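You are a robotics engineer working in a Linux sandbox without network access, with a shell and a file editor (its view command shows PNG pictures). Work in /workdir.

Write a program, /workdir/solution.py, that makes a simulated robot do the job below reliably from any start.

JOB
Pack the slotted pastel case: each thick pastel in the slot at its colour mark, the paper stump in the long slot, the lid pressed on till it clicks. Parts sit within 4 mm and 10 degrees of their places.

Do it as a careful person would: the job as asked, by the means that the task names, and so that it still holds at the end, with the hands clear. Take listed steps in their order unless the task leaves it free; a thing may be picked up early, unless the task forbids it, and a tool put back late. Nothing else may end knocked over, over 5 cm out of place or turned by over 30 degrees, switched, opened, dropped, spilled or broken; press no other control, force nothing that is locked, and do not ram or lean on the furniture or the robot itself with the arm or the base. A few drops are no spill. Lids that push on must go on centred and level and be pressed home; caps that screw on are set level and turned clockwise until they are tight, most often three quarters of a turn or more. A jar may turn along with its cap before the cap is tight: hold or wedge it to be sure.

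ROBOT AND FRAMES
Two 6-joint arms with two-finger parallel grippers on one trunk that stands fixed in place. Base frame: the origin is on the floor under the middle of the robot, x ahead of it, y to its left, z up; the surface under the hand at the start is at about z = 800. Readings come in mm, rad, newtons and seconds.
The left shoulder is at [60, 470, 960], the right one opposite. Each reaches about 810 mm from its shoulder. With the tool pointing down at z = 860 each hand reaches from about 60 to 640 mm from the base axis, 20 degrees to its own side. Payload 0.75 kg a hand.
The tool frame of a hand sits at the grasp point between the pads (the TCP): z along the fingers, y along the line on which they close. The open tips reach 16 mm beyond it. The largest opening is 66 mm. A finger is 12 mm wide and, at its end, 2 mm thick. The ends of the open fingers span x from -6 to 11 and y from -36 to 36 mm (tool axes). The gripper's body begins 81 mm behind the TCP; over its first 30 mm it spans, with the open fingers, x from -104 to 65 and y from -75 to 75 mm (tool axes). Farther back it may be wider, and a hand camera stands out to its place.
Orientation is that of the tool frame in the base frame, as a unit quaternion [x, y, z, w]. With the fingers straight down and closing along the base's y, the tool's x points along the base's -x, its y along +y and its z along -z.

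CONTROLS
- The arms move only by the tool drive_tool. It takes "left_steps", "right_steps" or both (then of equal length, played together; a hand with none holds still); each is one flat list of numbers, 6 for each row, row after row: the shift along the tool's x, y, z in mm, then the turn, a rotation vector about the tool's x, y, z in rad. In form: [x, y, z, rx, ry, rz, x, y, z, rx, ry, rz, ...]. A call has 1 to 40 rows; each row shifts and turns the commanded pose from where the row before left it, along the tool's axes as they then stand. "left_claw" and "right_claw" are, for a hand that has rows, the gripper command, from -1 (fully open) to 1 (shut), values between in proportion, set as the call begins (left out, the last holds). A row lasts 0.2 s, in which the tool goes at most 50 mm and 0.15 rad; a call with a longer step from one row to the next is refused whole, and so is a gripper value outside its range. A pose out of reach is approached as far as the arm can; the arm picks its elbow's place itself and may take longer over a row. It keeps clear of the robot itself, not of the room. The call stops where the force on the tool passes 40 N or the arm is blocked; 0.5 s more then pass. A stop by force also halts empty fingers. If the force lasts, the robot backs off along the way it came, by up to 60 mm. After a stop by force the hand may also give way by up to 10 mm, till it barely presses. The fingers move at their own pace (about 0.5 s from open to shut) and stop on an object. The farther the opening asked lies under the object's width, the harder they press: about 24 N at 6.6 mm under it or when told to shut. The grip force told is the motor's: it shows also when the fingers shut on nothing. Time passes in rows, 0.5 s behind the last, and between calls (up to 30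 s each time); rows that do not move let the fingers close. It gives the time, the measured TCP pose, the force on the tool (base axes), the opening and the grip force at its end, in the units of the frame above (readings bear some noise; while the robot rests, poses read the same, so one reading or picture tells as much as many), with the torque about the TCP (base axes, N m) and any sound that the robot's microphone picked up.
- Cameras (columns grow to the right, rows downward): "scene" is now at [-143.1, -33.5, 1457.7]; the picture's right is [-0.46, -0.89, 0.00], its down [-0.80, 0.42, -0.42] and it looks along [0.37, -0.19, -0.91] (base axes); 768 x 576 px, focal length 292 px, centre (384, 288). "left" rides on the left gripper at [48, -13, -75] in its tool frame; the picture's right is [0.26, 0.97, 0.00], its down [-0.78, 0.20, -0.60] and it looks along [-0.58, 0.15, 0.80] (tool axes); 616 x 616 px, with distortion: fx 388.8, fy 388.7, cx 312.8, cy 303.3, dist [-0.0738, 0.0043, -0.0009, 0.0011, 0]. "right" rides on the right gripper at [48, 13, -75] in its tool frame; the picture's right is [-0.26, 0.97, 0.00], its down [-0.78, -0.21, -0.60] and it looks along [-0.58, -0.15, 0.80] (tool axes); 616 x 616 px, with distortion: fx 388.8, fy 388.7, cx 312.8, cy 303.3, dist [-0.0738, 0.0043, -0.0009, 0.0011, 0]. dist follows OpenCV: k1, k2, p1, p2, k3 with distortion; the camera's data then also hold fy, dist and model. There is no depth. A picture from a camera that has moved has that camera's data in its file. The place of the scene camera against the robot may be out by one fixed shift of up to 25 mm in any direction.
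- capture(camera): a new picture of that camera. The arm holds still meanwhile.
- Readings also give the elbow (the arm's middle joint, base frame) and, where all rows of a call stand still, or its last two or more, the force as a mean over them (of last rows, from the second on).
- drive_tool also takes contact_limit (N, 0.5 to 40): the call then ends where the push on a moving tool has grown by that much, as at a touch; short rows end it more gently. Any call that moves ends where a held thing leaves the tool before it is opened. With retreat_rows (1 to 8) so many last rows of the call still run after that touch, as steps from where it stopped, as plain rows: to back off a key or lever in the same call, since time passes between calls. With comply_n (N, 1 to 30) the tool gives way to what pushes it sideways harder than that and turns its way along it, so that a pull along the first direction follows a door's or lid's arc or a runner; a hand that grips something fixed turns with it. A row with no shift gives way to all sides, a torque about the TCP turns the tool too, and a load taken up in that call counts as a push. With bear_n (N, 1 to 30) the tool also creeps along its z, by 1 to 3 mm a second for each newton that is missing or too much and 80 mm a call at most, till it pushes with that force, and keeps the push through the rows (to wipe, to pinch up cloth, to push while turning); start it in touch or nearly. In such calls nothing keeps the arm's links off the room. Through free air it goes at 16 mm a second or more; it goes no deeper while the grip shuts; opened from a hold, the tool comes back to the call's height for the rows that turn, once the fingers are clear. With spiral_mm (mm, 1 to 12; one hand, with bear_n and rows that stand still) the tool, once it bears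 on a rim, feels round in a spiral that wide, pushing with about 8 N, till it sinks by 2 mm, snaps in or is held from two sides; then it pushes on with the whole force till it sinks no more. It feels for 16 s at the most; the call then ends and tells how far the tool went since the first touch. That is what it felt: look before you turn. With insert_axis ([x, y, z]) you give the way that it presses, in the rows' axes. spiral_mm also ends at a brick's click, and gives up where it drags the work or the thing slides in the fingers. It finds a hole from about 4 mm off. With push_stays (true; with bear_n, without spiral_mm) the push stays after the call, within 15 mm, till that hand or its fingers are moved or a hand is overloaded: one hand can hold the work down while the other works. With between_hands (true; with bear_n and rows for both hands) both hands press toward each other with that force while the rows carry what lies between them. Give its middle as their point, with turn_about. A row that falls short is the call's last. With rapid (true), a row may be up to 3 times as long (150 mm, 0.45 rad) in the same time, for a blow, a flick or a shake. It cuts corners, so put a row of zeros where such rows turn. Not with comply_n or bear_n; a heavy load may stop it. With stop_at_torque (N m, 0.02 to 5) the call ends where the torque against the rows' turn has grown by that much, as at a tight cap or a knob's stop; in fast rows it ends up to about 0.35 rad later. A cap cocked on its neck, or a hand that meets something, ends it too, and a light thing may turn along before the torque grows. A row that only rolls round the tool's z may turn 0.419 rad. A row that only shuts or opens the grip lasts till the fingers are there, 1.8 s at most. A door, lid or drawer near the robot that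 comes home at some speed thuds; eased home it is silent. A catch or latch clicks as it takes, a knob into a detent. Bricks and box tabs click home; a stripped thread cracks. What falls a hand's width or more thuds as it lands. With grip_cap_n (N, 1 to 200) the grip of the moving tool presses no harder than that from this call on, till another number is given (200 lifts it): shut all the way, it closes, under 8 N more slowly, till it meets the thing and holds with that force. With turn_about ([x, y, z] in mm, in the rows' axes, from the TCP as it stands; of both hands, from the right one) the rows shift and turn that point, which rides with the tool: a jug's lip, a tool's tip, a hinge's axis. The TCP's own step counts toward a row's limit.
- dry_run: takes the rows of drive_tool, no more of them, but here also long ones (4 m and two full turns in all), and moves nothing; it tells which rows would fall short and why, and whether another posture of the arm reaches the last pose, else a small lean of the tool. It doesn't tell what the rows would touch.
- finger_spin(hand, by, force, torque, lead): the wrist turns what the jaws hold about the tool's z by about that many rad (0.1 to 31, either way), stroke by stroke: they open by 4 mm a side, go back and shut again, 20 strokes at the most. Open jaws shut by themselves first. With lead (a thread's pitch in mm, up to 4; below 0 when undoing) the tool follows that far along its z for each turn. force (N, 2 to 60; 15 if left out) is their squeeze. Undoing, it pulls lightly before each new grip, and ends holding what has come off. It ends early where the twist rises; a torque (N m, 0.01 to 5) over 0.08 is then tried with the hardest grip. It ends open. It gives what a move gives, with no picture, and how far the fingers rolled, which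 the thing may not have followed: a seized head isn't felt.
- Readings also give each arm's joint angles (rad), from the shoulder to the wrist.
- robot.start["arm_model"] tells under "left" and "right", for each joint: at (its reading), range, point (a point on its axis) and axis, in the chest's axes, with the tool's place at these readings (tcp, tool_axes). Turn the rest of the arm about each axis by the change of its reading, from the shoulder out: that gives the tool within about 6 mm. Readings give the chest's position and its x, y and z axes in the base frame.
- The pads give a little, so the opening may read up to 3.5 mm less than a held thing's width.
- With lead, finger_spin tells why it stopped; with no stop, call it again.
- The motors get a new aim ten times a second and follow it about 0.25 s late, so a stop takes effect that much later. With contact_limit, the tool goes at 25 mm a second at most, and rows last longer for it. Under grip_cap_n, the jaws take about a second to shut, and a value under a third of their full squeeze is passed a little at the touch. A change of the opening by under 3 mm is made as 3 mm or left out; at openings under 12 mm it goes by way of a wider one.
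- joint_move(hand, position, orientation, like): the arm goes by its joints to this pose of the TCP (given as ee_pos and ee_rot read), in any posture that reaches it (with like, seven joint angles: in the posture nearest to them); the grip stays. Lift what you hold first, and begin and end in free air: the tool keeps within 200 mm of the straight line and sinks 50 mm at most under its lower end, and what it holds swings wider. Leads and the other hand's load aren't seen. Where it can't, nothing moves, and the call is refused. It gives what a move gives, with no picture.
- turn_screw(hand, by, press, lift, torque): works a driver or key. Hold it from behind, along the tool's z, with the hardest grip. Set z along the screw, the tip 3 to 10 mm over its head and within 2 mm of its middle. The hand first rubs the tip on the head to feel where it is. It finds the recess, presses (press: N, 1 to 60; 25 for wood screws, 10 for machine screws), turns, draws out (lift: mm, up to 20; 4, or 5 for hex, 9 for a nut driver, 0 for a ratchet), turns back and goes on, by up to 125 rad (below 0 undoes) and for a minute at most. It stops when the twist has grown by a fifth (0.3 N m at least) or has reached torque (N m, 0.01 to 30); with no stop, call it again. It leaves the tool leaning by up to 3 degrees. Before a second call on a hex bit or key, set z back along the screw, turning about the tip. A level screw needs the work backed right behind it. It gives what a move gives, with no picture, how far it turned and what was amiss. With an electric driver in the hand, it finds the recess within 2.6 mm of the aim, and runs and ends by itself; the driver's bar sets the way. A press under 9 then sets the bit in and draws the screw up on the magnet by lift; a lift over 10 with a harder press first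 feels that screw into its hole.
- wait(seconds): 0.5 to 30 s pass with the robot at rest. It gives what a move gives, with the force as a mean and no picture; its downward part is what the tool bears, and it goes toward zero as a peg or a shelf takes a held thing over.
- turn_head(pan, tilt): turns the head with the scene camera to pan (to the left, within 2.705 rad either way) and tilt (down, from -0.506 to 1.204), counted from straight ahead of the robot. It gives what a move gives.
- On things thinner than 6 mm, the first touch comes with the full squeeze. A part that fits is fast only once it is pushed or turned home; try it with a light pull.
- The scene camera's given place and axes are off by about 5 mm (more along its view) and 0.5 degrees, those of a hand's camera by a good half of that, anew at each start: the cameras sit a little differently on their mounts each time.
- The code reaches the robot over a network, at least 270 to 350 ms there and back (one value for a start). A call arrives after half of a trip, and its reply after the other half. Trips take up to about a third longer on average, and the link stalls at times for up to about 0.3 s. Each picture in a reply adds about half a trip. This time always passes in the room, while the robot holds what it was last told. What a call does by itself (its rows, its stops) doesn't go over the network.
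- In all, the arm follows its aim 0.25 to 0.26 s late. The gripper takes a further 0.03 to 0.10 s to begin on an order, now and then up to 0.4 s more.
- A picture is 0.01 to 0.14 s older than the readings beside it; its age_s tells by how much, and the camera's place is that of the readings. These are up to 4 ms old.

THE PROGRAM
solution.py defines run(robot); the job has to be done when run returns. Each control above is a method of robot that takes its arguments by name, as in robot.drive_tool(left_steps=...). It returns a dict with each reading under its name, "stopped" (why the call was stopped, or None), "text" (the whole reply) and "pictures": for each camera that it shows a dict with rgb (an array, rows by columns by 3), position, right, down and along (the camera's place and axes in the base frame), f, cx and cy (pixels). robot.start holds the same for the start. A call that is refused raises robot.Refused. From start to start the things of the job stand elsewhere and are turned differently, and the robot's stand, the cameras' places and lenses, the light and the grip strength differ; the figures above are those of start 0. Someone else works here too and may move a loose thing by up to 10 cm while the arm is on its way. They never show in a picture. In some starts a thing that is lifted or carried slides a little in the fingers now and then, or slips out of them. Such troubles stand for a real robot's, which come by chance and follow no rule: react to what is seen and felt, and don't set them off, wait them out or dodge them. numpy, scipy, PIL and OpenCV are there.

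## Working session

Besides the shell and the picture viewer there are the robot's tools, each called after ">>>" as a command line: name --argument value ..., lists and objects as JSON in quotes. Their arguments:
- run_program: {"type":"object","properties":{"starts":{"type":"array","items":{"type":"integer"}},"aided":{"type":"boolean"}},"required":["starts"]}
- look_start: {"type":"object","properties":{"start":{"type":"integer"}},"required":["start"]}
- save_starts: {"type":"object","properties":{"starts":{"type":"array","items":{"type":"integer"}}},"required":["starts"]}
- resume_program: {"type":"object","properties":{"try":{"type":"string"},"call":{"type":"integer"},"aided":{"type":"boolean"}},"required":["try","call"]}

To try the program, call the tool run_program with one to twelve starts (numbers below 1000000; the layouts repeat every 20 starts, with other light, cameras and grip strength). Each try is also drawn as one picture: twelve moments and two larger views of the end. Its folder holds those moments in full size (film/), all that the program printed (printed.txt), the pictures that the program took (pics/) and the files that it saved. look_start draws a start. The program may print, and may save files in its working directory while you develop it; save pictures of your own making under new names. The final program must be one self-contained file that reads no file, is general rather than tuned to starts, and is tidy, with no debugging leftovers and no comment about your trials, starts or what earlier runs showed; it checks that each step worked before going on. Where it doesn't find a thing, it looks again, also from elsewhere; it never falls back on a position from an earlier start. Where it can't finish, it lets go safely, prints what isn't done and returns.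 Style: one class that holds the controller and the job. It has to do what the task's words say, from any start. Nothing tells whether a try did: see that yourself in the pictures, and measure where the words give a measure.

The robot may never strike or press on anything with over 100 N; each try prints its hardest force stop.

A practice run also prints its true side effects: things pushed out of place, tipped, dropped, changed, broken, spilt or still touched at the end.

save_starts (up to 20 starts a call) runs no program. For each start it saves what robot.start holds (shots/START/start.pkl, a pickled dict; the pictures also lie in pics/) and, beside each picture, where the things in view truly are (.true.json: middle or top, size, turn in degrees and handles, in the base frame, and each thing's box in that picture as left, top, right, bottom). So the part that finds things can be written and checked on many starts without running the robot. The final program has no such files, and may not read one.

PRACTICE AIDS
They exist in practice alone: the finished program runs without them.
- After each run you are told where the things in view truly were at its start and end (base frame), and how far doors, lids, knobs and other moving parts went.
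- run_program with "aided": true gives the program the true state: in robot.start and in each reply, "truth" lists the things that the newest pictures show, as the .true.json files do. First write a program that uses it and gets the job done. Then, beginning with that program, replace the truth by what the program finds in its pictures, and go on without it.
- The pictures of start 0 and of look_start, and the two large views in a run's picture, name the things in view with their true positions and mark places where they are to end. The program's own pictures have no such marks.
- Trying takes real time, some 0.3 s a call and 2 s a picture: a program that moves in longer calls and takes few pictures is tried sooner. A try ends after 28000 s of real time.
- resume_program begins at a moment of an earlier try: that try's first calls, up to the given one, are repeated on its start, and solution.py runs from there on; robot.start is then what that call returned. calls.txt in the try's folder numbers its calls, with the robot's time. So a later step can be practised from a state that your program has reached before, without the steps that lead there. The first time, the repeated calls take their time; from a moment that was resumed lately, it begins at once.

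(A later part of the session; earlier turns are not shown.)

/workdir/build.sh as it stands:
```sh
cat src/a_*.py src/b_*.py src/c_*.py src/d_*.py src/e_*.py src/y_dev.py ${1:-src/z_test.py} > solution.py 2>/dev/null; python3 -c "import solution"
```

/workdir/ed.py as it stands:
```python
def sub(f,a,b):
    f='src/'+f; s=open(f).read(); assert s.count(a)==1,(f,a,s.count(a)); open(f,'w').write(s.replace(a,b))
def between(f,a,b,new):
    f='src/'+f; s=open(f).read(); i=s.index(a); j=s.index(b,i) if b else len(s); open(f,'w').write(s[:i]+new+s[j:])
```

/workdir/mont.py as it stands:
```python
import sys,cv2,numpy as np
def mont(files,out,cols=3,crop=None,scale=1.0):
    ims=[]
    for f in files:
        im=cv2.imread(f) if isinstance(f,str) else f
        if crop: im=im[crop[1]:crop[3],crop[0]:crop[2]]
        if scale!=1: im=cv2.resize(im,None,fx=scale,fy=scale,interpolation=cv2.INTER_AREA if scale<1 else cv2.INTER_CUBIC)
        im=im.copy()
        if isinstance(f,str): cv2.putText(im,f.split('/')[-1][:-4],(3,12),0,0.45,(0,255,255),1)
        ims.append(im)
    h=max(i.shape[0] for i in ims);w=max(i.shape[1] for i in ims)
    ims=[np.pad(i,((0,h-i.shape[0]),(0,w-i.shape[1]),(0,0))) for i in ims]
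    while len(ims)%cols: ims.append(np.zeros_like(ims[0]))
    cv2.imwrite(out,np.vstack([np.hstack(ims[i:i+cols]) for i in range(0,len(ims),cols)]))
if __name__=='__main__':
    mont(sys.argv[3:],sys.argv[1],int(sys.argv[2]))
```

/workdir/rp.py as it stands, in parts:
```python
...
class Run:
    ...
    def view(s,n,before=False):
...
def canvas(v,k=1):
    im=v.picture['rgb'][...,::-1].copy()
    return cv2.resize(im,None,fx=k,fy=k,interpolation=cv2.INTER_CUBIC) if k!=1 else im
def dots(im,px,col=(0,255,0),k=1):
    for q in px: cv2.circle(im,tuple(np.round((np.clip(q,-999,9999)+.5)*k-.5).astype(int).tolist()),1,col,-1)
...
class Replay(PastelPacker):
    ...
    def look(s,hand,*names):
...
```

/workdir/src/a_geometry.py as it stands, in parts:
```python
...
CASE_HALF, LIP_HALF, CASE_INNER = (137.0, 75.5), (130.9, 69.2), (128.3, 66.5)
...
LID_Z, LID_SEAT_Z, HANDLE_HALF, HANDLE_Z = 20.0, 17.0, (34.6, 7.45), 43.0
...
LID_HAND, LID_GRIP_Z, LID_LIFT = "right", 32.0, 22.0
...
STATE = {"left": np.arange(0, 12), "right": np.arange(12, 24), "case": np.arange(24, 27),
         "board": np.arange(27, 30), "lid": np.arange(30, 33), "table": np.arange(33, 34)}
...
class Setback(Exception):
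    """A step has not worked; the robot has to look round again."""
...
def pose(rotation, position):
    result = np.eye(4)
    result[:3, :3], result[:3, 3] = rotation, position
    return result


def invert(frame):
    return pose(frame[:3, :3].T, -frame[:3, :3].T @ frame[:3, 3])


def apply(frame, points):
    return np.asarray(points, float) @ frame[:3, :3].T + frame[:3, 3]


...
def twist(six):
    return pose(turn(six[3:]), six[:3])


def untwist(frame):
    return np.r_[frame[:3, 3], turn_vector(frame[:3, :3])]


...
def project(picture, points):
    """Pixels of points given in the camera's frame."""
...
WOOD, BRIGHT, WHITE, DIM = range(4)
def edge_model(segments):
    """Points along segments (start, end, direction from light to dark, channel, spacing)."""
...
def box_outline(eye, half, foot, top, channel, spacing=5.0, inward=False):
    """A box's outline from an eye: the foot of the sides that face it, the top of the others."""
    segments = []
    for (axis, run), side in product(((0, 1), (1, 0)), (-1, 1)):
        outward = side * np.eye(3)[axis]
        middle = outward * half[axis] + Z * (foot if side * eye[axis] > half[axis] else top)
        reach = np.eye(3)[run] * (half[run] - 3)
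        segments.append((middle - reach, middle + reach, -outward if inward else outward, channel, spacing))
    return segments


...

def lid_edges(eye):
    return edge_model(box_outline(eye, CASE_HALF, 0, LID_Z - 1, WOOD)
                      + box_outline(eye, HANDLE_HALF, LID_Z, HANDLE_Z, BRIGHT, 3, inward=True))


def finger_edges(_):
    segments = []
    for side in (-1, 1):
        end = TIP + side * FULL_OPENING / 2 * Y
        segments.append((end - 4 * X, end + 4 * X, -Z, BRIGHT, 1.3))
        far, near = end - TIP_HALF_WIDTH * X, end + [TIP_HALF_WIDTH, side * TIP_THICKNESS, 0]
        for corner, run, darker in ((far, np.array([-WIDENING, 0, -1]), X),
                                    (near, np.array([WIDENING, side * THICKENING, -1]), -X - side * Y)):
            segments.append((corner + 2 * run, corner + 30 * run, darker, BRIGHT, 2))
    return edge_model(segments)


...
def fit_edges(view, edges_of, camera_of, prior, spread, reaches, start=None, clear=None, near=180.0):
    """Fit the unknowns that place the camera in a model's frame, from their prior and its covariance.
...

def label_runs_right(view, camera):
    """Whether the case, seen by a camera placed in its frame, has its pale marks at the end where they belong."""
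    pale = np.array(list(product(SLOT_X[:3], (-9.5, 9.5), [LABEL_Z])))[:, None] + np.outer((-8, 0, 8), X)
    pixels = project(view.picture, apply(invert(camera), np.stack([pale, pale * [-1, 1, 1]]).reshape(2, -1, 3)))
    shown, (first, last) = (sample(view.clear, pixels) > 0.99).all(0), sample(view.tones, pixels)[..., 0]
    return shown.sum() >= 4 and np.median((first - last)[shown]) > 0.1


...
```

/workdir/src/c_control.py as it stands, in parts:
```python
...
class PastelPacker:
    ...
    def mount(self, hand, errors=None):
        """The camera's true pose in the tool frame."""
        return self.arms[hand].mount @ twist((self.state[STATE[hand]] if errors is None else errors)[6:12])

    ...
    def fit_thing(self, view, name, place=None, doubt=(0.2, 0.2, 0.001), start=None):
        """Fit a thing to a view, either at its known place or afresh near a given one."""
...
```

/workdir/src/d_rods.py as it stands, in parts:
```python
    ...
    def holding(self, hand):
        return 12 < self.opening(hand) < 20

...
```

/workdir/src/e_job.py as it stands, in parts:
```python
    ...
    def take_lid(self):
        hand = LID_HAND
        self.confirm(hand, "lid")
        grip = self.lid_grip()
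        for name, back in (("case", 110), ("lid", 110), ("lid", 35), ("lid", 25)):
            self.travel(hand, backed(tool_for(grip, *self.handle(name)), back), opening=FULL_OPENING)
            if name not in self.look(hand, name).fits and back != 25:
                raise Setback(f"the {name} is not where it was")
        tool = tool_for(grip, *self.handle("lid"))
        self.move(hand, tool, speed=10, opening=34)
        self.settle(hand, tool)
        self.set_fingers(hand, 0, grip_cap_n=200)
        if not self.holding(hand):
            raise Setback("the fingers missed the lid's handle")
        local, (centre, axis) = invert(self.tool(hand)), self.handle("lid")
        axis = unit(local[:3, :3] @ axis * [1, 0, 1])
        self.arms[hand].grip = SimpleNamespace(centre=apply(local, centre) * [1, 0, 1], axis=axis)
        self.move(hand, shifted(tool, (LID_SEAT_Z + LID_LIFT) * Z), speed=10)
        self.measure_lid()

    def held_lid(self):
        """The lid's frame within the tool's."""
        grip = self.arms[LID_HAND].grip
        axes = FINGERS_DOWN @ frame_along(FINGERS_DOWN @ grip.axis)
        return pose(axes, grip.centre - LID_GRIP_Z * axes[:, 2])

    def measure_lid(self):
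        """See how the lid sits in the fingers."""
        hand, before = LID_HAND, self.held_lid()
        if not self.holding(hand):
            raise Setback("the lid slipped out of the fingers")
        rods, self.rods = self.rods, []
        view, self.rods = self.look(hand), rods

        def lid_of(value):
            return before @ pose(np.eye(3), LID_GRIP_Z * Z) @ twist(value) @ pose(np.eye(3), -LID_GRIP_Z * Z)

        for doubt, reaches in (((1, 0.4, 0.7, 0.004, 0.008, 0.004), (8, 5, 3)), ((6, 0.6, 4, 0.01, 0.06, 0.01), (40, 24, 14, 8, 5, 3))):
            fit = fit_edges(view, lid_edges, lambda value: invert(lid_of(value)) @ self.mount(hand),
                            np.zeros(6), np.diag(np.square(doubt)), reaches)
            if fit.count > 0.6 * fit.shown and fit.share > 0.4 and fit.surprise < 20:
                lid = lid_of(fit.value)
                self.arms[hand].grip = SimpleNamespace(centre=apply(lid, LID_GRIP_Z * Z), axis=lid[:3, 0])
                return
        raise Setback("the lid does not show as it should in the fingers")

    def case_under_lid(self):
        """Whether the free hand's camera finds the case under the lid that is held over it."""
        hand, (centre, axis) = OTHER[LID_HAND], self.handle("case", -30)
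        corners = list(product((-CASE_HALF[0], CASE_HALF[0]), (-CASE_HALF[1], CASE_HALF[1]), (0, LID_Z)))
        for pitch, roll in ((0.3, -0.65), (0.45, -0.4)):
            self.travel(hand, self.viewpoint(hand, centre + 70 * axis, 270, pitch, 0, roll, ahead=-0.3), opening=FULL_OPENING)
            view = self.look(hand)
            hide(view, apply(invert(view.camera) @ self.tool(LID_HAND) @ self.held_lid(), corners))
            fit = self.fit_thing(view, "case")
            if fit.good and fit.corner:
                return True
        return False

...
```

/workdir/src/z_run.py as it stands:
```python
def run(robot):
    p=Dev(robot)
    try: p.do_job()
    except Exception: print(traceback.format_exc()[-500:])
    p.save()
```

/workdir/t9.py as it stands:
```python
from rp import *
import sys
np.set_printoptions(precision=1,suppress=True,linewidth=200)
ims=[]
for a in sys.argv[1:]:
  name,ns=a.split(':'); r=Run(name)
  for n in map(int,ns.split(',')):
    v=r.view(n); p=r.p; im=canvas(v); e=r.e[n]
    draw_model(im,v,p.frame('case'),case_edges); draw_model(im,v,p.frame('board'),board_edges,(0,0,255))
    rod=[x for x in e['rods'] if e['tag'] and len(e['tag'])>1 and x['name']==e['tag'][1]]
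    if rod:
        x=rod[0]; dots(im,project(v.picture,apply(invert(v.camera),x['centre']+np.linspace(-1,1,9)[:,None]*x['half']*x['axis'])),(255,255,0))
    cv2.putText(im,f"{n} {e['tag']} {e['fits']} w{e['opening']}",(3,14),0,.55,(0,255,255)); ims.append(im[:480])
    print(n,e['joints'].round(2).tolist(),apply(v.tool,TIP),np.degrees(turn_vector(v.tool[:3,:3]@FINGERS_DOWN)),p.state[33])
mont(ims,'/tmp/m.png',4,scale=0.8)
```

View /tmp/m.png

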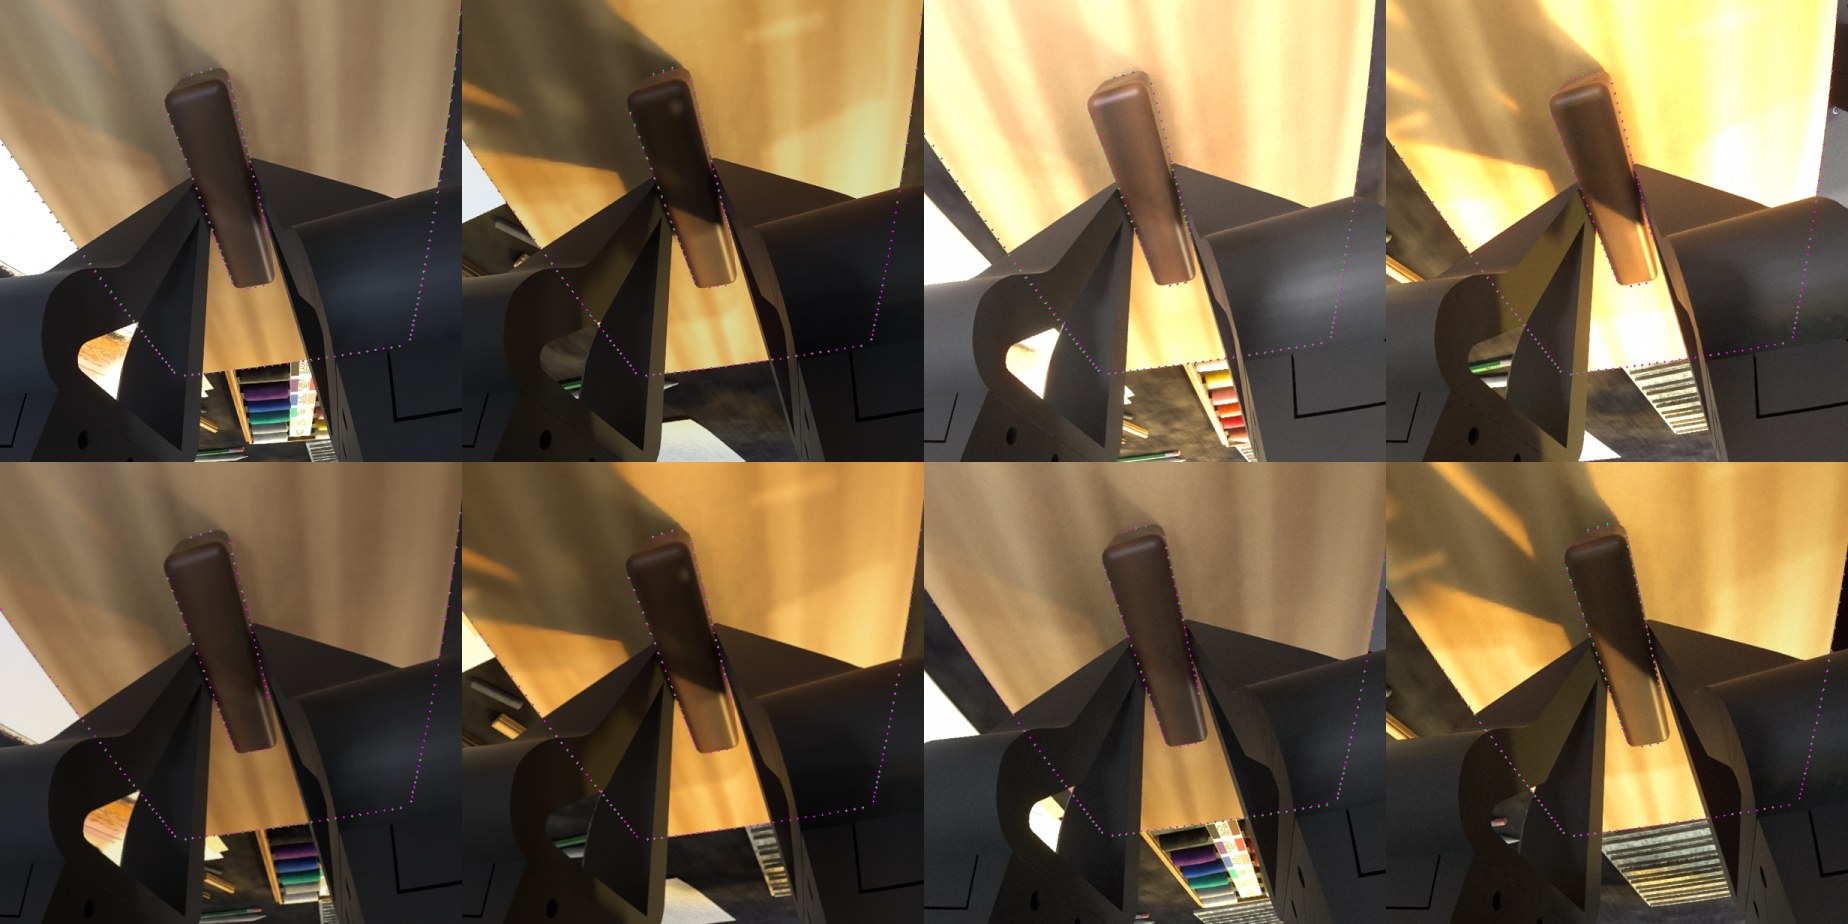

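```bash
cd /workdir; cat > t43.py <<'E'
from rp import *
import sys
from multiprocessing import Pool
cv2.setNumThreads(1)
def one(name):
    r=Run(name); p=r.p; out=[]
    es=[e for e in r.log if e['tag']==('measure_lid',)]
    for e in es[:3]+es[-1:]:
        v=r.view(e['n']); g=e['grips']['right']; p.arms['right'].grip=SimpleNamespace(**g); true=p.held_lid()
        def lid(b,value): return b @ pose(np.eye(3), LID_GRIP_Z * Z) @ twist(value) @ pose(np.eye(3), -LID_GRIP_Z * Z)
        row=[]
        for pert in ([0]*6,[4,0,0,0,0,0],[-4,0,0,0,0,0],[9,0,0,0,0,0],[-9,0,0,0,0,0],[0,0,4,0,0,0],[0,0,0,0,.06,0],[0,0,0,0,-.06,0]):
            before=lid(true,np.array(pert,float))
            fit=fit_held_lid(v,p.mount('right'),before)
            if fit is None: row.append('none'); continue
            d=untwist(invert(lid(true,np.zeros(6))@pose(np.eye(3),LID_GRIP_Z*Z))@fit@pose(np.eye(3),LID_GRIP_Z*Z))
            row.append(f'{d[0]:4.1f},{d[2]:4.1f},{np.degrees(d[4]):4.1f}')
        out.append(f"{name[-3:]} {e['n']} "+' | '.join(row))
    return out
with Pool(2) as P:
    for o in P.map(one,sys.argv[1:]): print('\n'.join(o))
E
python3 - <<'E'
from ed import *
sub('a_geometry.py','''def label_runs_right(''','''def fit_held_lid(view, camera, lid):
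    """The lid's frame in the tool's: about where it was, unless its edges clearly show that it has slid."""
    def moved(value):
        return lid @ pose(np.eye(3), LID_GRIP_Z * Z) @ twist(value) @ pose(np.eye(3), -LID_GRIP_Z * Z)

    def fit(doubt, reaches, start=None):
        return fit_edges(view, lid_edges, lambda value: invert(moved(value)) @ camera, np.zeros(6),
                         np.diag(np.square(doubt)), reaches, start)

    fits = [fit((1, 0.4, 0.7, 0.004, 0.008, 0.004), (8, 5, 3))]
    fits += [fit((6, 0.6, 3, 0.01, 0.05, 0.01), (20, 12, 8, 5, 3), (slide, 0, 0, 0, tilt, 0))
             for slide, tilt in product((0, -5, 5, -10, 10), (0, -0.06, 0.06))]
    best = max(fits, key=lambda fit: fit.count - 0.3 * fit.surprise + 4 * (fit is fits[0]))
    return moved(best.value) if best.count > 0.55 * best.shown else None


def label_runs_right(''')
between('e_job.py',"        hand, before = LID_HAND, self.held_lid()","    def case_under_lid",'''        hand = LID_HAND
        if not self.holding(hand):
            raise Setback("the lid slipped out of the fingers")
        rods, self.rods = self.rods, []
        view, self.rods = self.look(hand), rods
        lid = fit_held_lid(view, self.mount(hand), self.held_lid())
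        if lid is None:
            raise Setback("the lid does not show as it should in the fingers")
        self.arms[hand].grip = SimpleNamespace(centre=apply(lid, LID_GRIP_Z * Z), axis=lid[:3, 0])

''')
E
./build.sh src/z_run.py; OMP_NUM_THREADS=1 timeout 500 python3 t43.py 011_start111 011_start114 011_start117 011_start102 011_start112 011_start104
```

```text
111 153  0.4,-0.7,-0.1 |  3.3,-0.9, 0.4 | -3.3,-0.5,-0.8 |  0.5,-0.8,-0.1 |  0.4,-0.8,-0.1 |  0.5,-0.8,-0.1 |  0.5,-0.8,-0.1 |  0.5,-0.8,-0.1
111 154 -0.3, 0.1,-0.0 |  2.9,-0.1, 0.6 |  2.9,-0.1, 0.6 |  2.9,-0.1, 0.6 |  2.8,-0.1, 0.6 | -0.5, 0.1,-0.1 |  2.9,-0.1, 0.6 |  2.9,-0.1, 0.6
111 156 -0.1, 0.0, 0.0 |  3.2,-0.1, 0.6 |  3.1, 0.4, 0.9 |  3.1, 0.4, 0.9 |  3.1, 0.4, 0.9 | -1.7, 0.8, 0.0 |  3.1, 0.4, 0.9 |  3.1, 0.3, 0.9
111 213 -4.7, 0.2,-0.8 | -2.2, 0.2,-0.3 | -4.7, 0.2,-0.8 |  2.8,-0.1, 0.6 | -4.7, 0.2,-0.8 | -4.7, 0.3,-0.8 | -2.2, 0.2,-0.3 | -4.7, 0.2,-0.9
114 153 -0.0, 0.2, 0.0 |  2.9, 0.0, 0.5 | -3.3, 0.4,-0.6 |  0.0, 0.2, 0.0 | -3.1, 0.4,-0.6 | -0.0, 0.3, 0.0 |  2.9, 0.1, 0.6 | -0.0, 0.2, 0.0
114 154  2.8, 0.2,-0.3 |  2.8, 0.2,-0.3 | -3.3, 0.2,-0.6 |  2.8, 0.1,-0.2 |  2.8, 0.1,-0.2 |  2.8, 0.2,-0.3 |  2.9,-0.1, 0.5 |  2.8, 0.2,-0.3
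114 165  0.0, 0.8, 0.0 |  3.0, 0.6, 0.5 | -3.3, 0.9,-0.6 |  6.7, 0.2, 1.1 |  0.0, 0.8, 0.0 |  0.0, 0.8, 0.0 |  3.0, 0.6, 0.6 |  0.0, 0.8, 0.0
114 194 -0.8, 1.3,-2.1 |  2.9, 0.1, 0.3 | -0.8, 1.3,-2.1 |  5.4, 1.1,-1.1 | -0.9, 1.3,-2.2 | -0.8, 1.3,-2.1 | -0.4, 0.7,-0.1 | -0.8, 1.3,-2.2
117 155 -0.1, 0.1,-0.1 |  3.0,-0.1, 0.4 | -3.2, 0.2,-0.7 |  6.7,-0.3, 1.1 | -0.1, 0.1,-0.1 | -0.1, 0.1,-0.1 | -0.1, 0.1,-0.1 | -0.1, 0.0,-0.1
117 156 -0.3, 0.1, 0.0 |  3.0,-0.1, 0.6 | -3.9, 0.3,-0.7 |  3.0, 0.0, 0.6 | -5.4, 0.3,-1.0 |  2.9, 0.1, 0.6 |  3.0, 0.0, 0.6 | -5.3, 0.3,-1.0
117 170 -0.1,-0.3, 0.0 |  3.0,-0.4, 0.5 | -3.4,-0.1,-0.6 |  6.9,-0.6, 1.3 | -0.1,-0.3,-0.0 | -0.1,-0.3,-0.0 | -0.1,-0.3, 0.0 | -0.1,-0.3,-0.0
117 210  0.2,-0.4,-0.2 |  0.2,-0.5,-0.2 |  0.2,-0.5,-0.2 |  0.2,-0.5,-0.2 |  0.2,-0.5,-0.2 |  0.2,-0.5,-0.2 |  0.2,-0.5,-0.2 |  0.2,-0.5,-0.2
102 258  0.0,-0.1,-0.2 |  0.0,-0.1,-0.3 | -0.0,-0.1,-0.3 |  0.0,-0.2,-0.3 | -0.0,-0.1,-0.3 | -0.0,-0.1,-0.3 |  0.0,-0.1,-0.3 | -0.0,-0.2,-0.3
102 259 -0.5, 0.0,-0.1 |  2.8,-0.1, 0.5 | -2.9, 0.4,-0.4 |  2.8,-0.1, 0.5 | -0.8, 0.1,-0.1 | -0.8, 0.2,-0.1 | -0.7, 0.1,-0.1 | -0.7, 0.1,-0.1
102 261 -0.1,-0.1,-0.0 |  3.3,-0.3, 0.6 | -3.4, 0.3,-0.5 |  2.6, 0.8,-3.2 | -0.2,-0.0,-0.0 | -0.2, 0.0,-0.0 | -0.1,-0.1,-0.0 | -0.2,-0.1,-0.0
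102 261 -0.1,-0.1,-0.0 |  3.3,-0.3, 0.6 | -3.4, 0.3,-0.5 |  2.6, 0.8,-3.2 | -0.2,-0.0,-0.0 | -0.2, 0.0,-0.0 | -0.1,-0.1,-0.0 | -0.2,-0.1,-0.0
112 263  0.4,-0.7,-0.3 |  0.4,-0.8,-0.4 | -3.2,-0.5,-0.9 |  0.4,-0.8,-0.4 | -3.7,-0.6,-1.1 |  0.4,-0.8,-0.4 |  0.4,-0.8,-0.3 |  0.4,-0.8,-0.5
112 263  0.4,-0.7,-0.3 |  0.4,-0.8,-0.4 | -3.2,-0.5,-0.9 |  0.4,-0.8,-0.4 | -3.7,-0.6,-1.1 |  0.4,-0.8,-0.4 |  0.4,-0.8,-0.3 |  0.4,-0.8,-0.5
104 196  0.3,-0.7,-0.2 |  0.3,-0.9,-0.2 |  0.3,-0.9,-0.2 |  0.3,-0.9,-0.2 |  0.3,-0.8,-0.2 |  0.3,-0.8,-0.2 |  0.3,-0.8,-0.2 |  0.3,-0.9,-0.3
104 197  0.1,-0.3,-0.0 |  2.5,-0.5, 0.4 | -3.3,-0.1,-0.7 |  2.4,-0.7, 0.3 |  0.2,-0.4,-0.1 |  0.2,-0.4,-0.1 |  2.4,-0.6, 0.3 |  0.4,-0.5,-0.1
104 199  0.1,-0.0, 0.0 |  2.3,-0.3, 0.4 | -3.3, 0.2,-0.6 |  2.3,-0.3, 0.4 |  0.0,-0.0,-0.0 |  0.0, 0.0, 0.0 |  0.2,-0.1, 0.0 |  0.2,-0.1,-0.0
104 199  0.1,-0.0, 0.0 |  2.3,-0.3, 0.4 | -3.3, 0.2,-0.6 |  2.3,-0.3, 0.4 |  0.0,-0.0,-0.0 |  0.0, 0.0, 0.0 |  0.2,-0.1, 0.0 |  0.2,-0.1,-0.0
```

```bash
cd /workdir; cat > t44.py <<'E'
from rp import *
import sys
ims=[]
for name in sys.argv[1:]:
    r=Run(name); p=r.p
    es=[e for e in r.log if e['tag']==('measure_lid',)][:2]
    for e in es:
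        v=r.view(e['n']); g=e['grips']['right']; p.arms['right'].grip=SimpleNamespace(**g); lid=p.held_lid()
        c=invert(lid)@p.mount('right'); sx=np.sign(c[0,3])
        im=canvas(v,3)
        for z in (20,25,30,35,40,43):
            dots(im,project(v.picture,apply(invert(c),[[sx*34.6,y,z] for y in (-7.45,0,7.45)])),(0,255,0),3)
        for x in (31,28): dots(im,project(v.picture,apply(invert(c),[[sx*x,y,43] for y in (-7.45,0,7.45)])),(0,255,255),3)
        for x in (34.6,31): dots(im,project(v.picture,apply(invert(c),[[-sx*x,y,43] for y in (-7.45,0,7.45)])),(0,0,255),3)
        ims.append(np.vstack([im[210:480,600:1050],im[1030:1200,800:1250]]))
        print(c[:3,3])
mont(ims,'/tmp/m.png',4,scale=0.9)
E
OMP_NUM_THREADS=1 timeout 300 python3 t44.py 011_start111 011_start114 011_start117 011_start102
```

```text
[-44.2  13.4 114.8]
[-44.5  13.3 115.6]
[-45.4  14.4 117.8]
[-45.4  14.7 117.6]
[-45.3  12.8 113.4]
[-45.   12.9 113.5]
[-44.8   9.5 115.3]
[-44.5   9.4 115.6]
```

View /tmp/m.png

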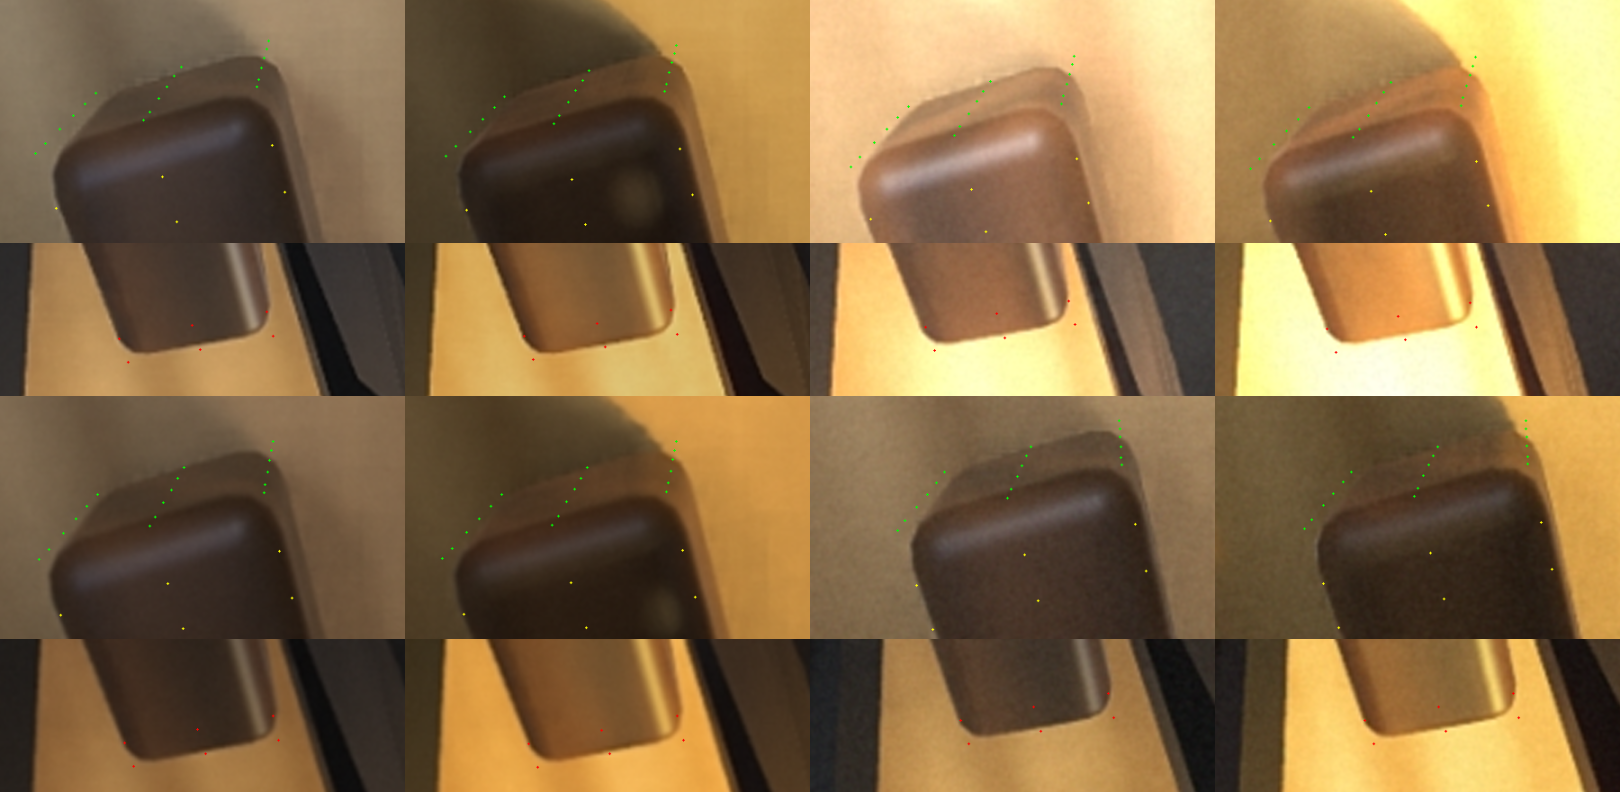

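```bash
cd /workdir; python3 - <<'E'
from ed import *
sub('a_geometry.py',"box_outline(eye, HANDLE_HALF, LID_Z, HANDLE_Z, BRIGHT, 3, inward=True))","box_outline(eye, HANDLE_HALF, HANDLE_Z - 1.5, HANDLE_Z - 0.6, BRIGHT, 3, inward=True))")
sub('a_geometry.py',"""        segments.append((middle - reach, middle + reach, -outward if inward else outward, channel, spacing))""",
"""        segments.append((middle - reach, middle + reach, -outward if inward else outward, channel, min(spacing, half[run] / 7)))""")
E
./build.sh src/z_run.py; OMP_NUM_THREADS=1 timeout 500 python3 t43.py 011_start111 011_start114 011_start117 011_start102 011_start112 011_start104
cat > t45.py <<'E'
from rp import *
import sys
for name in sys.argv[1:]:
    r=Run(name); p=r.p; out=[]
    for e in r.log:
        if 'lid' in e['names'] and len(out)<9:
            v=r.view(e['n'],before=True); f=p.fit_thing(v,'lid'); d=f.value[12:15]-p.state[STATE['lid']]
            out.append(f"{e['n']}:{f.count}/{f.shown} {f.share:.1f} {int(f.good)}{int('lid' in e['fits'])}")
    print(name,' | '.join(out))
E
OMP_NUM_THREADS=1 timeout 500 python3 t45.py 011_start111 011_start114 011_start117 011_start102 011_start112 011_start104
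```

```text
111 153  0.3,-0.7,-0.1 |  0.4,-0.8,-0.1 |  0.3,-0.8,-0.1 |  0.4,-0.8,-0.1 |  0.3,-0.8,-0.1 |  0.3,-0.7,-0.1 |  0.4,-0.7,-0.1 | -1.7,-0.7,-0.5
111 154 -0.1, 0.1, 0.0 | -0.1, 0.1, 0.0 | -0.1, 0.1, 0.0 | -0.1, 0.1, 0.0 | -0.1, 0.1, 0.0 | -0.1, 0.2, 0.0 | -0.1, 0.1, 0.0 | -0.1, 0.1,-0.0
111 156  0.2, 0.2, 0.1 | -0.0, 0.8, 0.4 | -0.0, 0.9, 0.4 | -0.0, 0.8, 0.4 | -0.0, 0.9, 0.4 | -0.0, 0.9, 0.5 | -0.0, 0.9, 0.4 | -0.0, 0.8, 0.4
111 213 -0.1, 0.1, 0.1 | -0.1, 0.2, 0.1 | -0.1, 0.2, 0.1 | -0.1, 0.2, 0.1 | -0.1, 0.2, 0.1 | -0.1, 0.2, 0.1 | -0.1, 0.2, 0.1 | -0.1, 0.2, 0.1
114 153 -0.2, 0.3,-0.0 |  2.5, 0.1, 0.4 | -2.3, 0.4,-0.4 | -2.3, 0.4,-0.4 | -2.3, 0.4,-0.4 | -2.3, 0.4,-0.4 | -2.3, 0.4,-0.4 | -2.3, 0.4,-0.4
114 154 -0.2, 0.1,-0.1 |  2.3, 0.2,-0.2 |  2.3, 0.2,-0.4 |  2.3, 0.2,-0.3 | -0.1, 0.3,-0.8 | -0.1, 0.3,-0.8 | -0.2, 0.1,-0.1 |  0.3, 0.5,-2.7
114 165 -0.2, 0.8,-0.0 |  2.5, 0.6, 0.4 | -0.2, 0.9,-0.0 | -2.2, 0.9,-0.4 | -2.2, 0.9,-0.4 | -0.2, 0.9,-0.0 | -0.2, 0.9,-0.0 | -2.2, 0.9,-0.4
114 194 -0.5, 0.4,-0.1 | -0.1, 1.4,-2.0 | -2.2, 1.3,-2.4 | -0.1, 1.4,-2.0 | -2.2, 1.3,-2.4 | -0.2, 1.5,-2.0 | -0.5, 0.8,-0.1 | -2.2, 1.3,-2.4
117 155 -0.2, 0.2,-0.1 | -2.4, 0.2,-0.6 | -2.4, 0.2,-0.6 | -2.3, 0.2,-0.6 | -2.4, 0.2,-0.6 | -2.4, 0.2,-0.5 | -2.4, 0.2,-0.5 | -2.4, 0.2,-0.6
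117 156 -0.2, 0.3, 0.1 | -0.2, 0.3, 0.1 | -0.2, 0.3, 0.1 | -0.2, 0.3, 0.1 | -0.2, 0.3, 0.1 | -0.2, 0.4, 0.1 | -0.2, 0.4, 0.1 | -0.2, 0.3, 0.1
117 170 -0.2,-0.2,-0.0 | -0.2,-0.2,-0.0 | -2.4,-0.1,-0.4 | -0.2,-0.2,-0.0 | -0.3,-0.2,-0.0 | -0.3,-0.1,-0.0 | -0.2,-0.2,-0.0 | -2.4,-0.1,-0.4
117 210  0.0,-0.3,-0.2 |  0.1,-0.4,-0.2 | -2.1,-0.3,-0.6 |  0.1,-0.4,-0.2 | -2.1,-0.3,-0.6 |  0.1,-0.3,-0.2 |  0.1,-0.3,-0.2 | -2.1,-0.3,-0.6
102 258 -0.1, 0.0,-0.3 | -0.1, 0.1,-0.3 | -0.1, 0.1,-0.3 | -0.1, 0.1,-0.3 | -0.1, 0.1,-0.3 | -0.2, 0.1,-0.3 | -0.1, 0.1,-0.3 | -0.1, 0.1,-0.3
102 259 -0.1, 0.2, 0.0 | -0.2, 0.2, 0.0 | -0.2, 0.2, 0.0 | -0.1, 0.2, 0.0 | -0.2, 0.2, 0.0 | -0.2, 0.3, 0.1 | -0.2, 0.3, 0.0 | -0.2, 0.2, 0.0
102 261  0.3, 0.1, 0.1 |  0.3, 0.3, 0.2 |  0.3, 0.3, 0.2 |  0.3, 0.3, 0.2 |  0.3, 0.3, 0.2 |  0.3, 0.4, 0.2 |  0.3, 0.3, 0.2 |  0.3, 0.3, 0.2
102 261  0.3, 0.1, 0.1 |  0.3, 0.3, 0.2 |  0.3, 0.3, 0.2 |  0.3, 0.3, 0.2 |  0.3, 0.3, 0.2 |  0.3, 0.4, 0.2 |  0.3, 0.3, 0.2 |  0.3, 0.3, 0.2
112 263  0.2,-0.7,-0.3 | -2.0,-0.6,-0.8 | -2.0,-0.6,-0.8 | -2.0,-0.6,-0.8 | -2.0,-0.6,-0.8 | -2.0,-0.6,-0.8 | -2.0,-0.6,-0.8 | -2.0,-0.6,-0.8
112 263  0.2,-0.7,-0.3 | -2.0,-0.6,-0.8 | -2.0,-0.6,-0.8 | -2.0,-0.6,-0.8 | -2.0,-0.6,-0.8 | -2.0,-0.6,-0.8 | -2.0,-0.6,-0.8 | -2.0,-0.6,-0.8
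104 196  0.2,-0.1,-0.0 |  0.1,-0.0,-0.0 |  0.1,-0.0,-0.0 |  0.1,-0.0, 0.0 | -1.7, 1.5, 0.1 | -1.7, 1.6, 0.1 | -1.7, 1.5, 0.1 |  0.1,-0.0,-0.0
104 197 -0.0, 0.3, 0.1 | -0.1, 0.6, 0.2 | -0.1, 0.6, 0.2 | -0.1, 0.6, 0.2 | -0.1, 0.6, 0.2 | -0.1, 0.7, 0.2 | -0.1, 0.6, 0.2 | -0.1, 0.6, 0.2
104 199 -0.1, 0.5, 0.1 | -0.2, 0.9, 0.3 | -0.2, 0.9, 0.3 | -0.2, 0.9, 0.3 | -0.2, 0.9, 0.3 | -0.2, 1.0, 0.3 | -0.2, 0.9, 0.3 | -0.2, 0.9, 0.3
104 199 -0.1, 0.5, 0.1 | -0.2, 0.9, 0.3 | -0.2, 0.9, 0.3 | -0.2, 0.9, 0.3 | -0.2, 0.9, 0.3 | -0.2, 1.0, 0.3 | -0.2, 0.9, 0.3 | -0.2, 0.9, 0.3
011_start111 148:167/183 0.2 01 | 150:144/147 0.9 11 | 151:124/127 0.9 11 | 152:121/124 0.9 11 | 162:170/185 0.3 01 | 164:145/146 1.0 11 | 165:126/129 0.9 11 | 166:124/126 0.9 11 | 179:170/185 0.3 01
011_start114 148:163/183 0.0 01 | 150:139/148 0.6 11 | 151:126/128 0.9 11 | 152:125/125 1.0 10 | 160:164/184 0.0 01 | 162:134/147 0.4 11 | 163:128/129 1.0 11 | 164:124/125 1.0 10 | 174:165/185 0.0 01
011_start117 150:166/184 0.1 01 | 152:132/146 0.3 11 | 153:124/129 0.8 11 | 154:118/125 0.8 11 | 165:165/184 0.1 01 | 167:128/147 0.1 01 | 168:120/128 0.7 11 | 169:119/125 0.8 11 | 177:166/185 0.1 01
011_start102 253:164/183 0.1 01 | 255:134/149 0.3 01 | 256:118/129 0.5 11 | 257:115/126 0.5 11
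011_start112 258:168/185 0.2 01 | 260:140/148 0.6 11 | 261:124/129 0.8 11 | 262:122/126 0.8 11
011_start104 191:167/185 0.1 01 | 193:148/148 1.0 11 | 194:128/128 1.0 11 | 195:124/124 1.0 11
```

```bash
cd /workdir; python3 - <<'E'
from ed import *
sub('a_geometry.py',"channel, min(spacing, half[run] / 7)))","channel, spacing))")
between('a_geometry.py',"def lid_edges(eye):","def finger_edges",'''def lid_edges(eye):
    return edge_model(box_outline(eye, CASE_HALF, 0, LID_Z - 1, WOOD)
                      + box_outline(eye, HANDLE_HALF, LID_Z, HANDLE_Z, BRIGHT, 3, inward=True))


def held_lid_edges(eye):
    """From so near, the handle shows both its foot and its rounded top."""
    segments = box_outline(eye, CASE_HALF, 0, LID_Z - 1, WOOD)
    for foot in (LID_Z, HANDLE_Z - 1.5):
        handle = box_outline(eye, HANDLE_HALF, foot, HANDLE_Z - 0.6, BRIGHT, 1.0, inward=True)
        segments += handle[:2] + [(*side[:-1], 4.0) for side in handle[2:]]
    return edge_model(segments)


''')
sub('a_geometry.py',"fit_edges(view, lid_edges, lambda value: invert(moved(value))","fit_edges(view, held_lid_edges, lambda value: invert(moved(value))")
E
./build.sh src/z_run.py; OMP_NUM_THREADS=1 timeout 500 python3 t43.py 011_start111 011_start114 011_start117 011_start102 011_start112 011_start104 | uniq;  OMP_NUM_THREADS=1 timeout 500 python3 t45.py 011_start114 011_start117; timeout 100 python3 t9.py 011_start114:174,175,176,177 > /dev/null
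```

```text
111 153  0.4,-0.7,-0.1 |  0.4,-0.7,-0.1 |  0.4,-0.7,-0.1 |  0.4,-0.7,-0.1 |  0.4,-0.7,-0.1 |  0.4,-0.7,-0.1 |  0.4,-0.7,-0.1 |  0.4,-0.7,-0.1
111 154 -0.1, 0.2, 0.0 | -0.1, 0.2, 0.0 | -0.1, 0.2, 0.0 | -0.1, 0.2, 0.0 | -0.1, 0.2, 0.0 | -0.1, 0.2, 0.0 | -0.1, 0.2, 0.0 | -0.1, 0.2,-0.0
111 156  0.2, 0.2, 0.1 | -0.0, 0.8, 0.4 | -0.0, 0.8, 0.4 | -0.0, 0.8, 0.4 | -0.0, 0.8, 0.4 | -0.0, 0.9, 0.4 | -0.0, 0.8, 0.4 | -0.0, 0.8, 0.4
111 213 -0.1, 0.2, 0.1 | -0.1, 0.2, 0.1 | -0.1, 0.2, 0.1 | -0.1, 0.2, 0.1 | -0.1, 0.2, 0.1 | -0.1, 0.2, 0.1 | -0.1, 0.2, 0.1 | -0.1, 0.2, 0.0
114 153 -0.1, 0.3,-0.0 |  2.7, 0.1, 0.4 | -0.1, 0.3,-0.0 | -0.1, 0.3,-0.0 | -0.1, 0.3,-0.0 | -0.1, 0.3,-0.0 | -0.1, 0.3,-0.0 | -0.1, 0.3,-0.0
114 154  2.5, 0.2,-0.4 |  2.6, 0.2,-0.3 |  2.5, 0.2,-0.4 |  2.5, 0.2,-0.4 |  2.5, 0.2,-0.4 |  2.5, 0.2,-0.4 |  2.5, 0.2,-0.4 |  2.5, 0.2,-0.4
114 165 -0.1, 0.8,-0.0 | -0.1, 0.8,-0.0 | -0.1, 0.8,-0.0 | -0.1, 0.8,-0.0 | -0.1, 0.8,-0.0 | -0.1, 0.8,-0.0 | -0.1, 0.8,-0.0 | -0.1, 0.8,-0.0
114 194 -0.4, 0.4,-0.1 | -0.5, 0.7,-0.1 | -0.5, 0.7,-0.1 | -0.5, 0.7,-0.1 | -0.5, 0.7,-0.1 | -0.5, 0.8,-0.1 | -0.5, 0.7,-0.1 | -0.5, 0.6,-0.2
117 155 -0.1, 0.2,-0.1 | -0.1, 0.2,-0.1 | -0.1, 0.2,-0.1 | -0.1, 0.2,-0.1 | -0.1, 0.2,-0.1 | -0.1, 0.2,-0.1 | -0.1, 0.2,-0.1 | -0.1, 0.2,-0.1
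117 156 -0.2, 0.3, 0.1 | -0.2, 0.4, 0.1 | -0.2, 0.4, 0.1 | -0.2, 0.4, 0.1 | -0.2, 0.4, 0.1 | -0.2, 0.4, 0.1 | -0.2, 0.4, 0.1 | -0.2, 0.4, 0.1
117 170 -0.2,-0.1,-0.0 | -0.2,-0.1,-0.0 | -0.2,-0.1,-0.0 | -0.2,-0.2,-0.0 | -0.2,-0.1,-0.0 | -0.2,-0.1,-0.0 | -0.2,-0.1,-0.0 | -0.2,-0.2,-0.0
117 210  0.2,-0.3,-0.2 |  0.2,-0.3,-0.2 |  0.2,-0.3,-0.2 |  0.2,-0.3,-0.2 |  0.2,-0.3,-0.2 |  0.2,-0.3,-0.2 |  0.2,-0.3,-0.2 |  0.2,-0.4,-0.2
102 258 -0.0, 0.1,-0.3 | -0.1, 0.1,-0.3 | -0.1, 0.1,-0.3 | -0.1, 0.1,-0.3 | -0.1, 0.1,-0.3 | -0.1, 0.1,-0.3 | -0.1, 0.1,-0.3 | -0.1, 0.1,-0.3
102 259 -0.2, 0.3, 0.1 | -0.2, 0.3, 0.1 | -0.2, 0.3, 0.1 | -0.2, 0.3, 0.1 | -0.2, 0.3, 0.1 | -0.2, 0.4, 0.1 | -0.2, 0.4, 0.1 | -0.2, 0.3, 0.1
102 261  0.4, 0.1, 0.1 |  0.3, 0.2, 0.1 |  0.3, 0.2, 0.2 |  0.3, 0.2, 0.1 |  0.3, 0.2, 0.1 |  0.3, 0.2, 0.2 |  0.3, 0.2, 0.2 |  0.3, 0.2, 0.1
112 263  0.3,-0.7,-0.4 |  0.3,-0.7,-0.5 |  0.3,-0.7,-0.5 |  0.3,-0.7,-0.5 |  0.3,-0.7,-0.5 |  0.3,-0.7,-0.5 |  0.3,-0.7,-0.4 |  0.3,-0.7,-0.5
104 196  0.3,-0.3,-0.1 |  0.3,-0.3,-0.1 |  0.3,-0.2,-0.1 |  0.3,-0.3,-0.1 |  0.3,-0.2,-0.1 |  0.3,-0.2,-0.1 |  0.3,-0.2,-0.1 |  0.3,-0.3,-0.1
104 197  2.5,-1.7,-0.1 |  2.5,-1.2, 0.1 |  2.5,-1.7,-0.1 |  2.5,-1.7,-0.1 |  2.5,-1.7,-0.1 |  2.5,-1.7,-0.1 |  2.5,-1.7,-0.1 |  2.5,-1.8,-0.1
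104 199 -0.0, 0.5, 0.2 |  2.3,-0.8, 0.2 |  2.4,-1.4, 0.0 |  2.4,-1.4, 0.0 |  2.4,-1.4, 0.0 |  2.4,-1.3, 0.0 |  2.4,-1.4, 0.0 |  2.4,-1.4, 0.0
011_start114 148:173/173 1.0 11 | 150:135/138 1.0 11 | 151:102/118 0.2 01 | 152:94/115 0.0 00 | 160:174/174 1.0 11 | 162:135/138 1.0 11 | 163:118/119 1.0 11 | 164:94/115 0.0 00 | 174:175/175 1.0 11
011_start117 150:174/174 1.0 11 | 152:133/136 1.0 11 | 153:118/119 1.0 11 | 154:111/115 0.9 11 | 165:174/174 1.0 11 | 167:134/137 1.0 11 | 168:118/119 1.0 11 | 169:112/115 0.9 11 | 177:175/175 1.0 11
```

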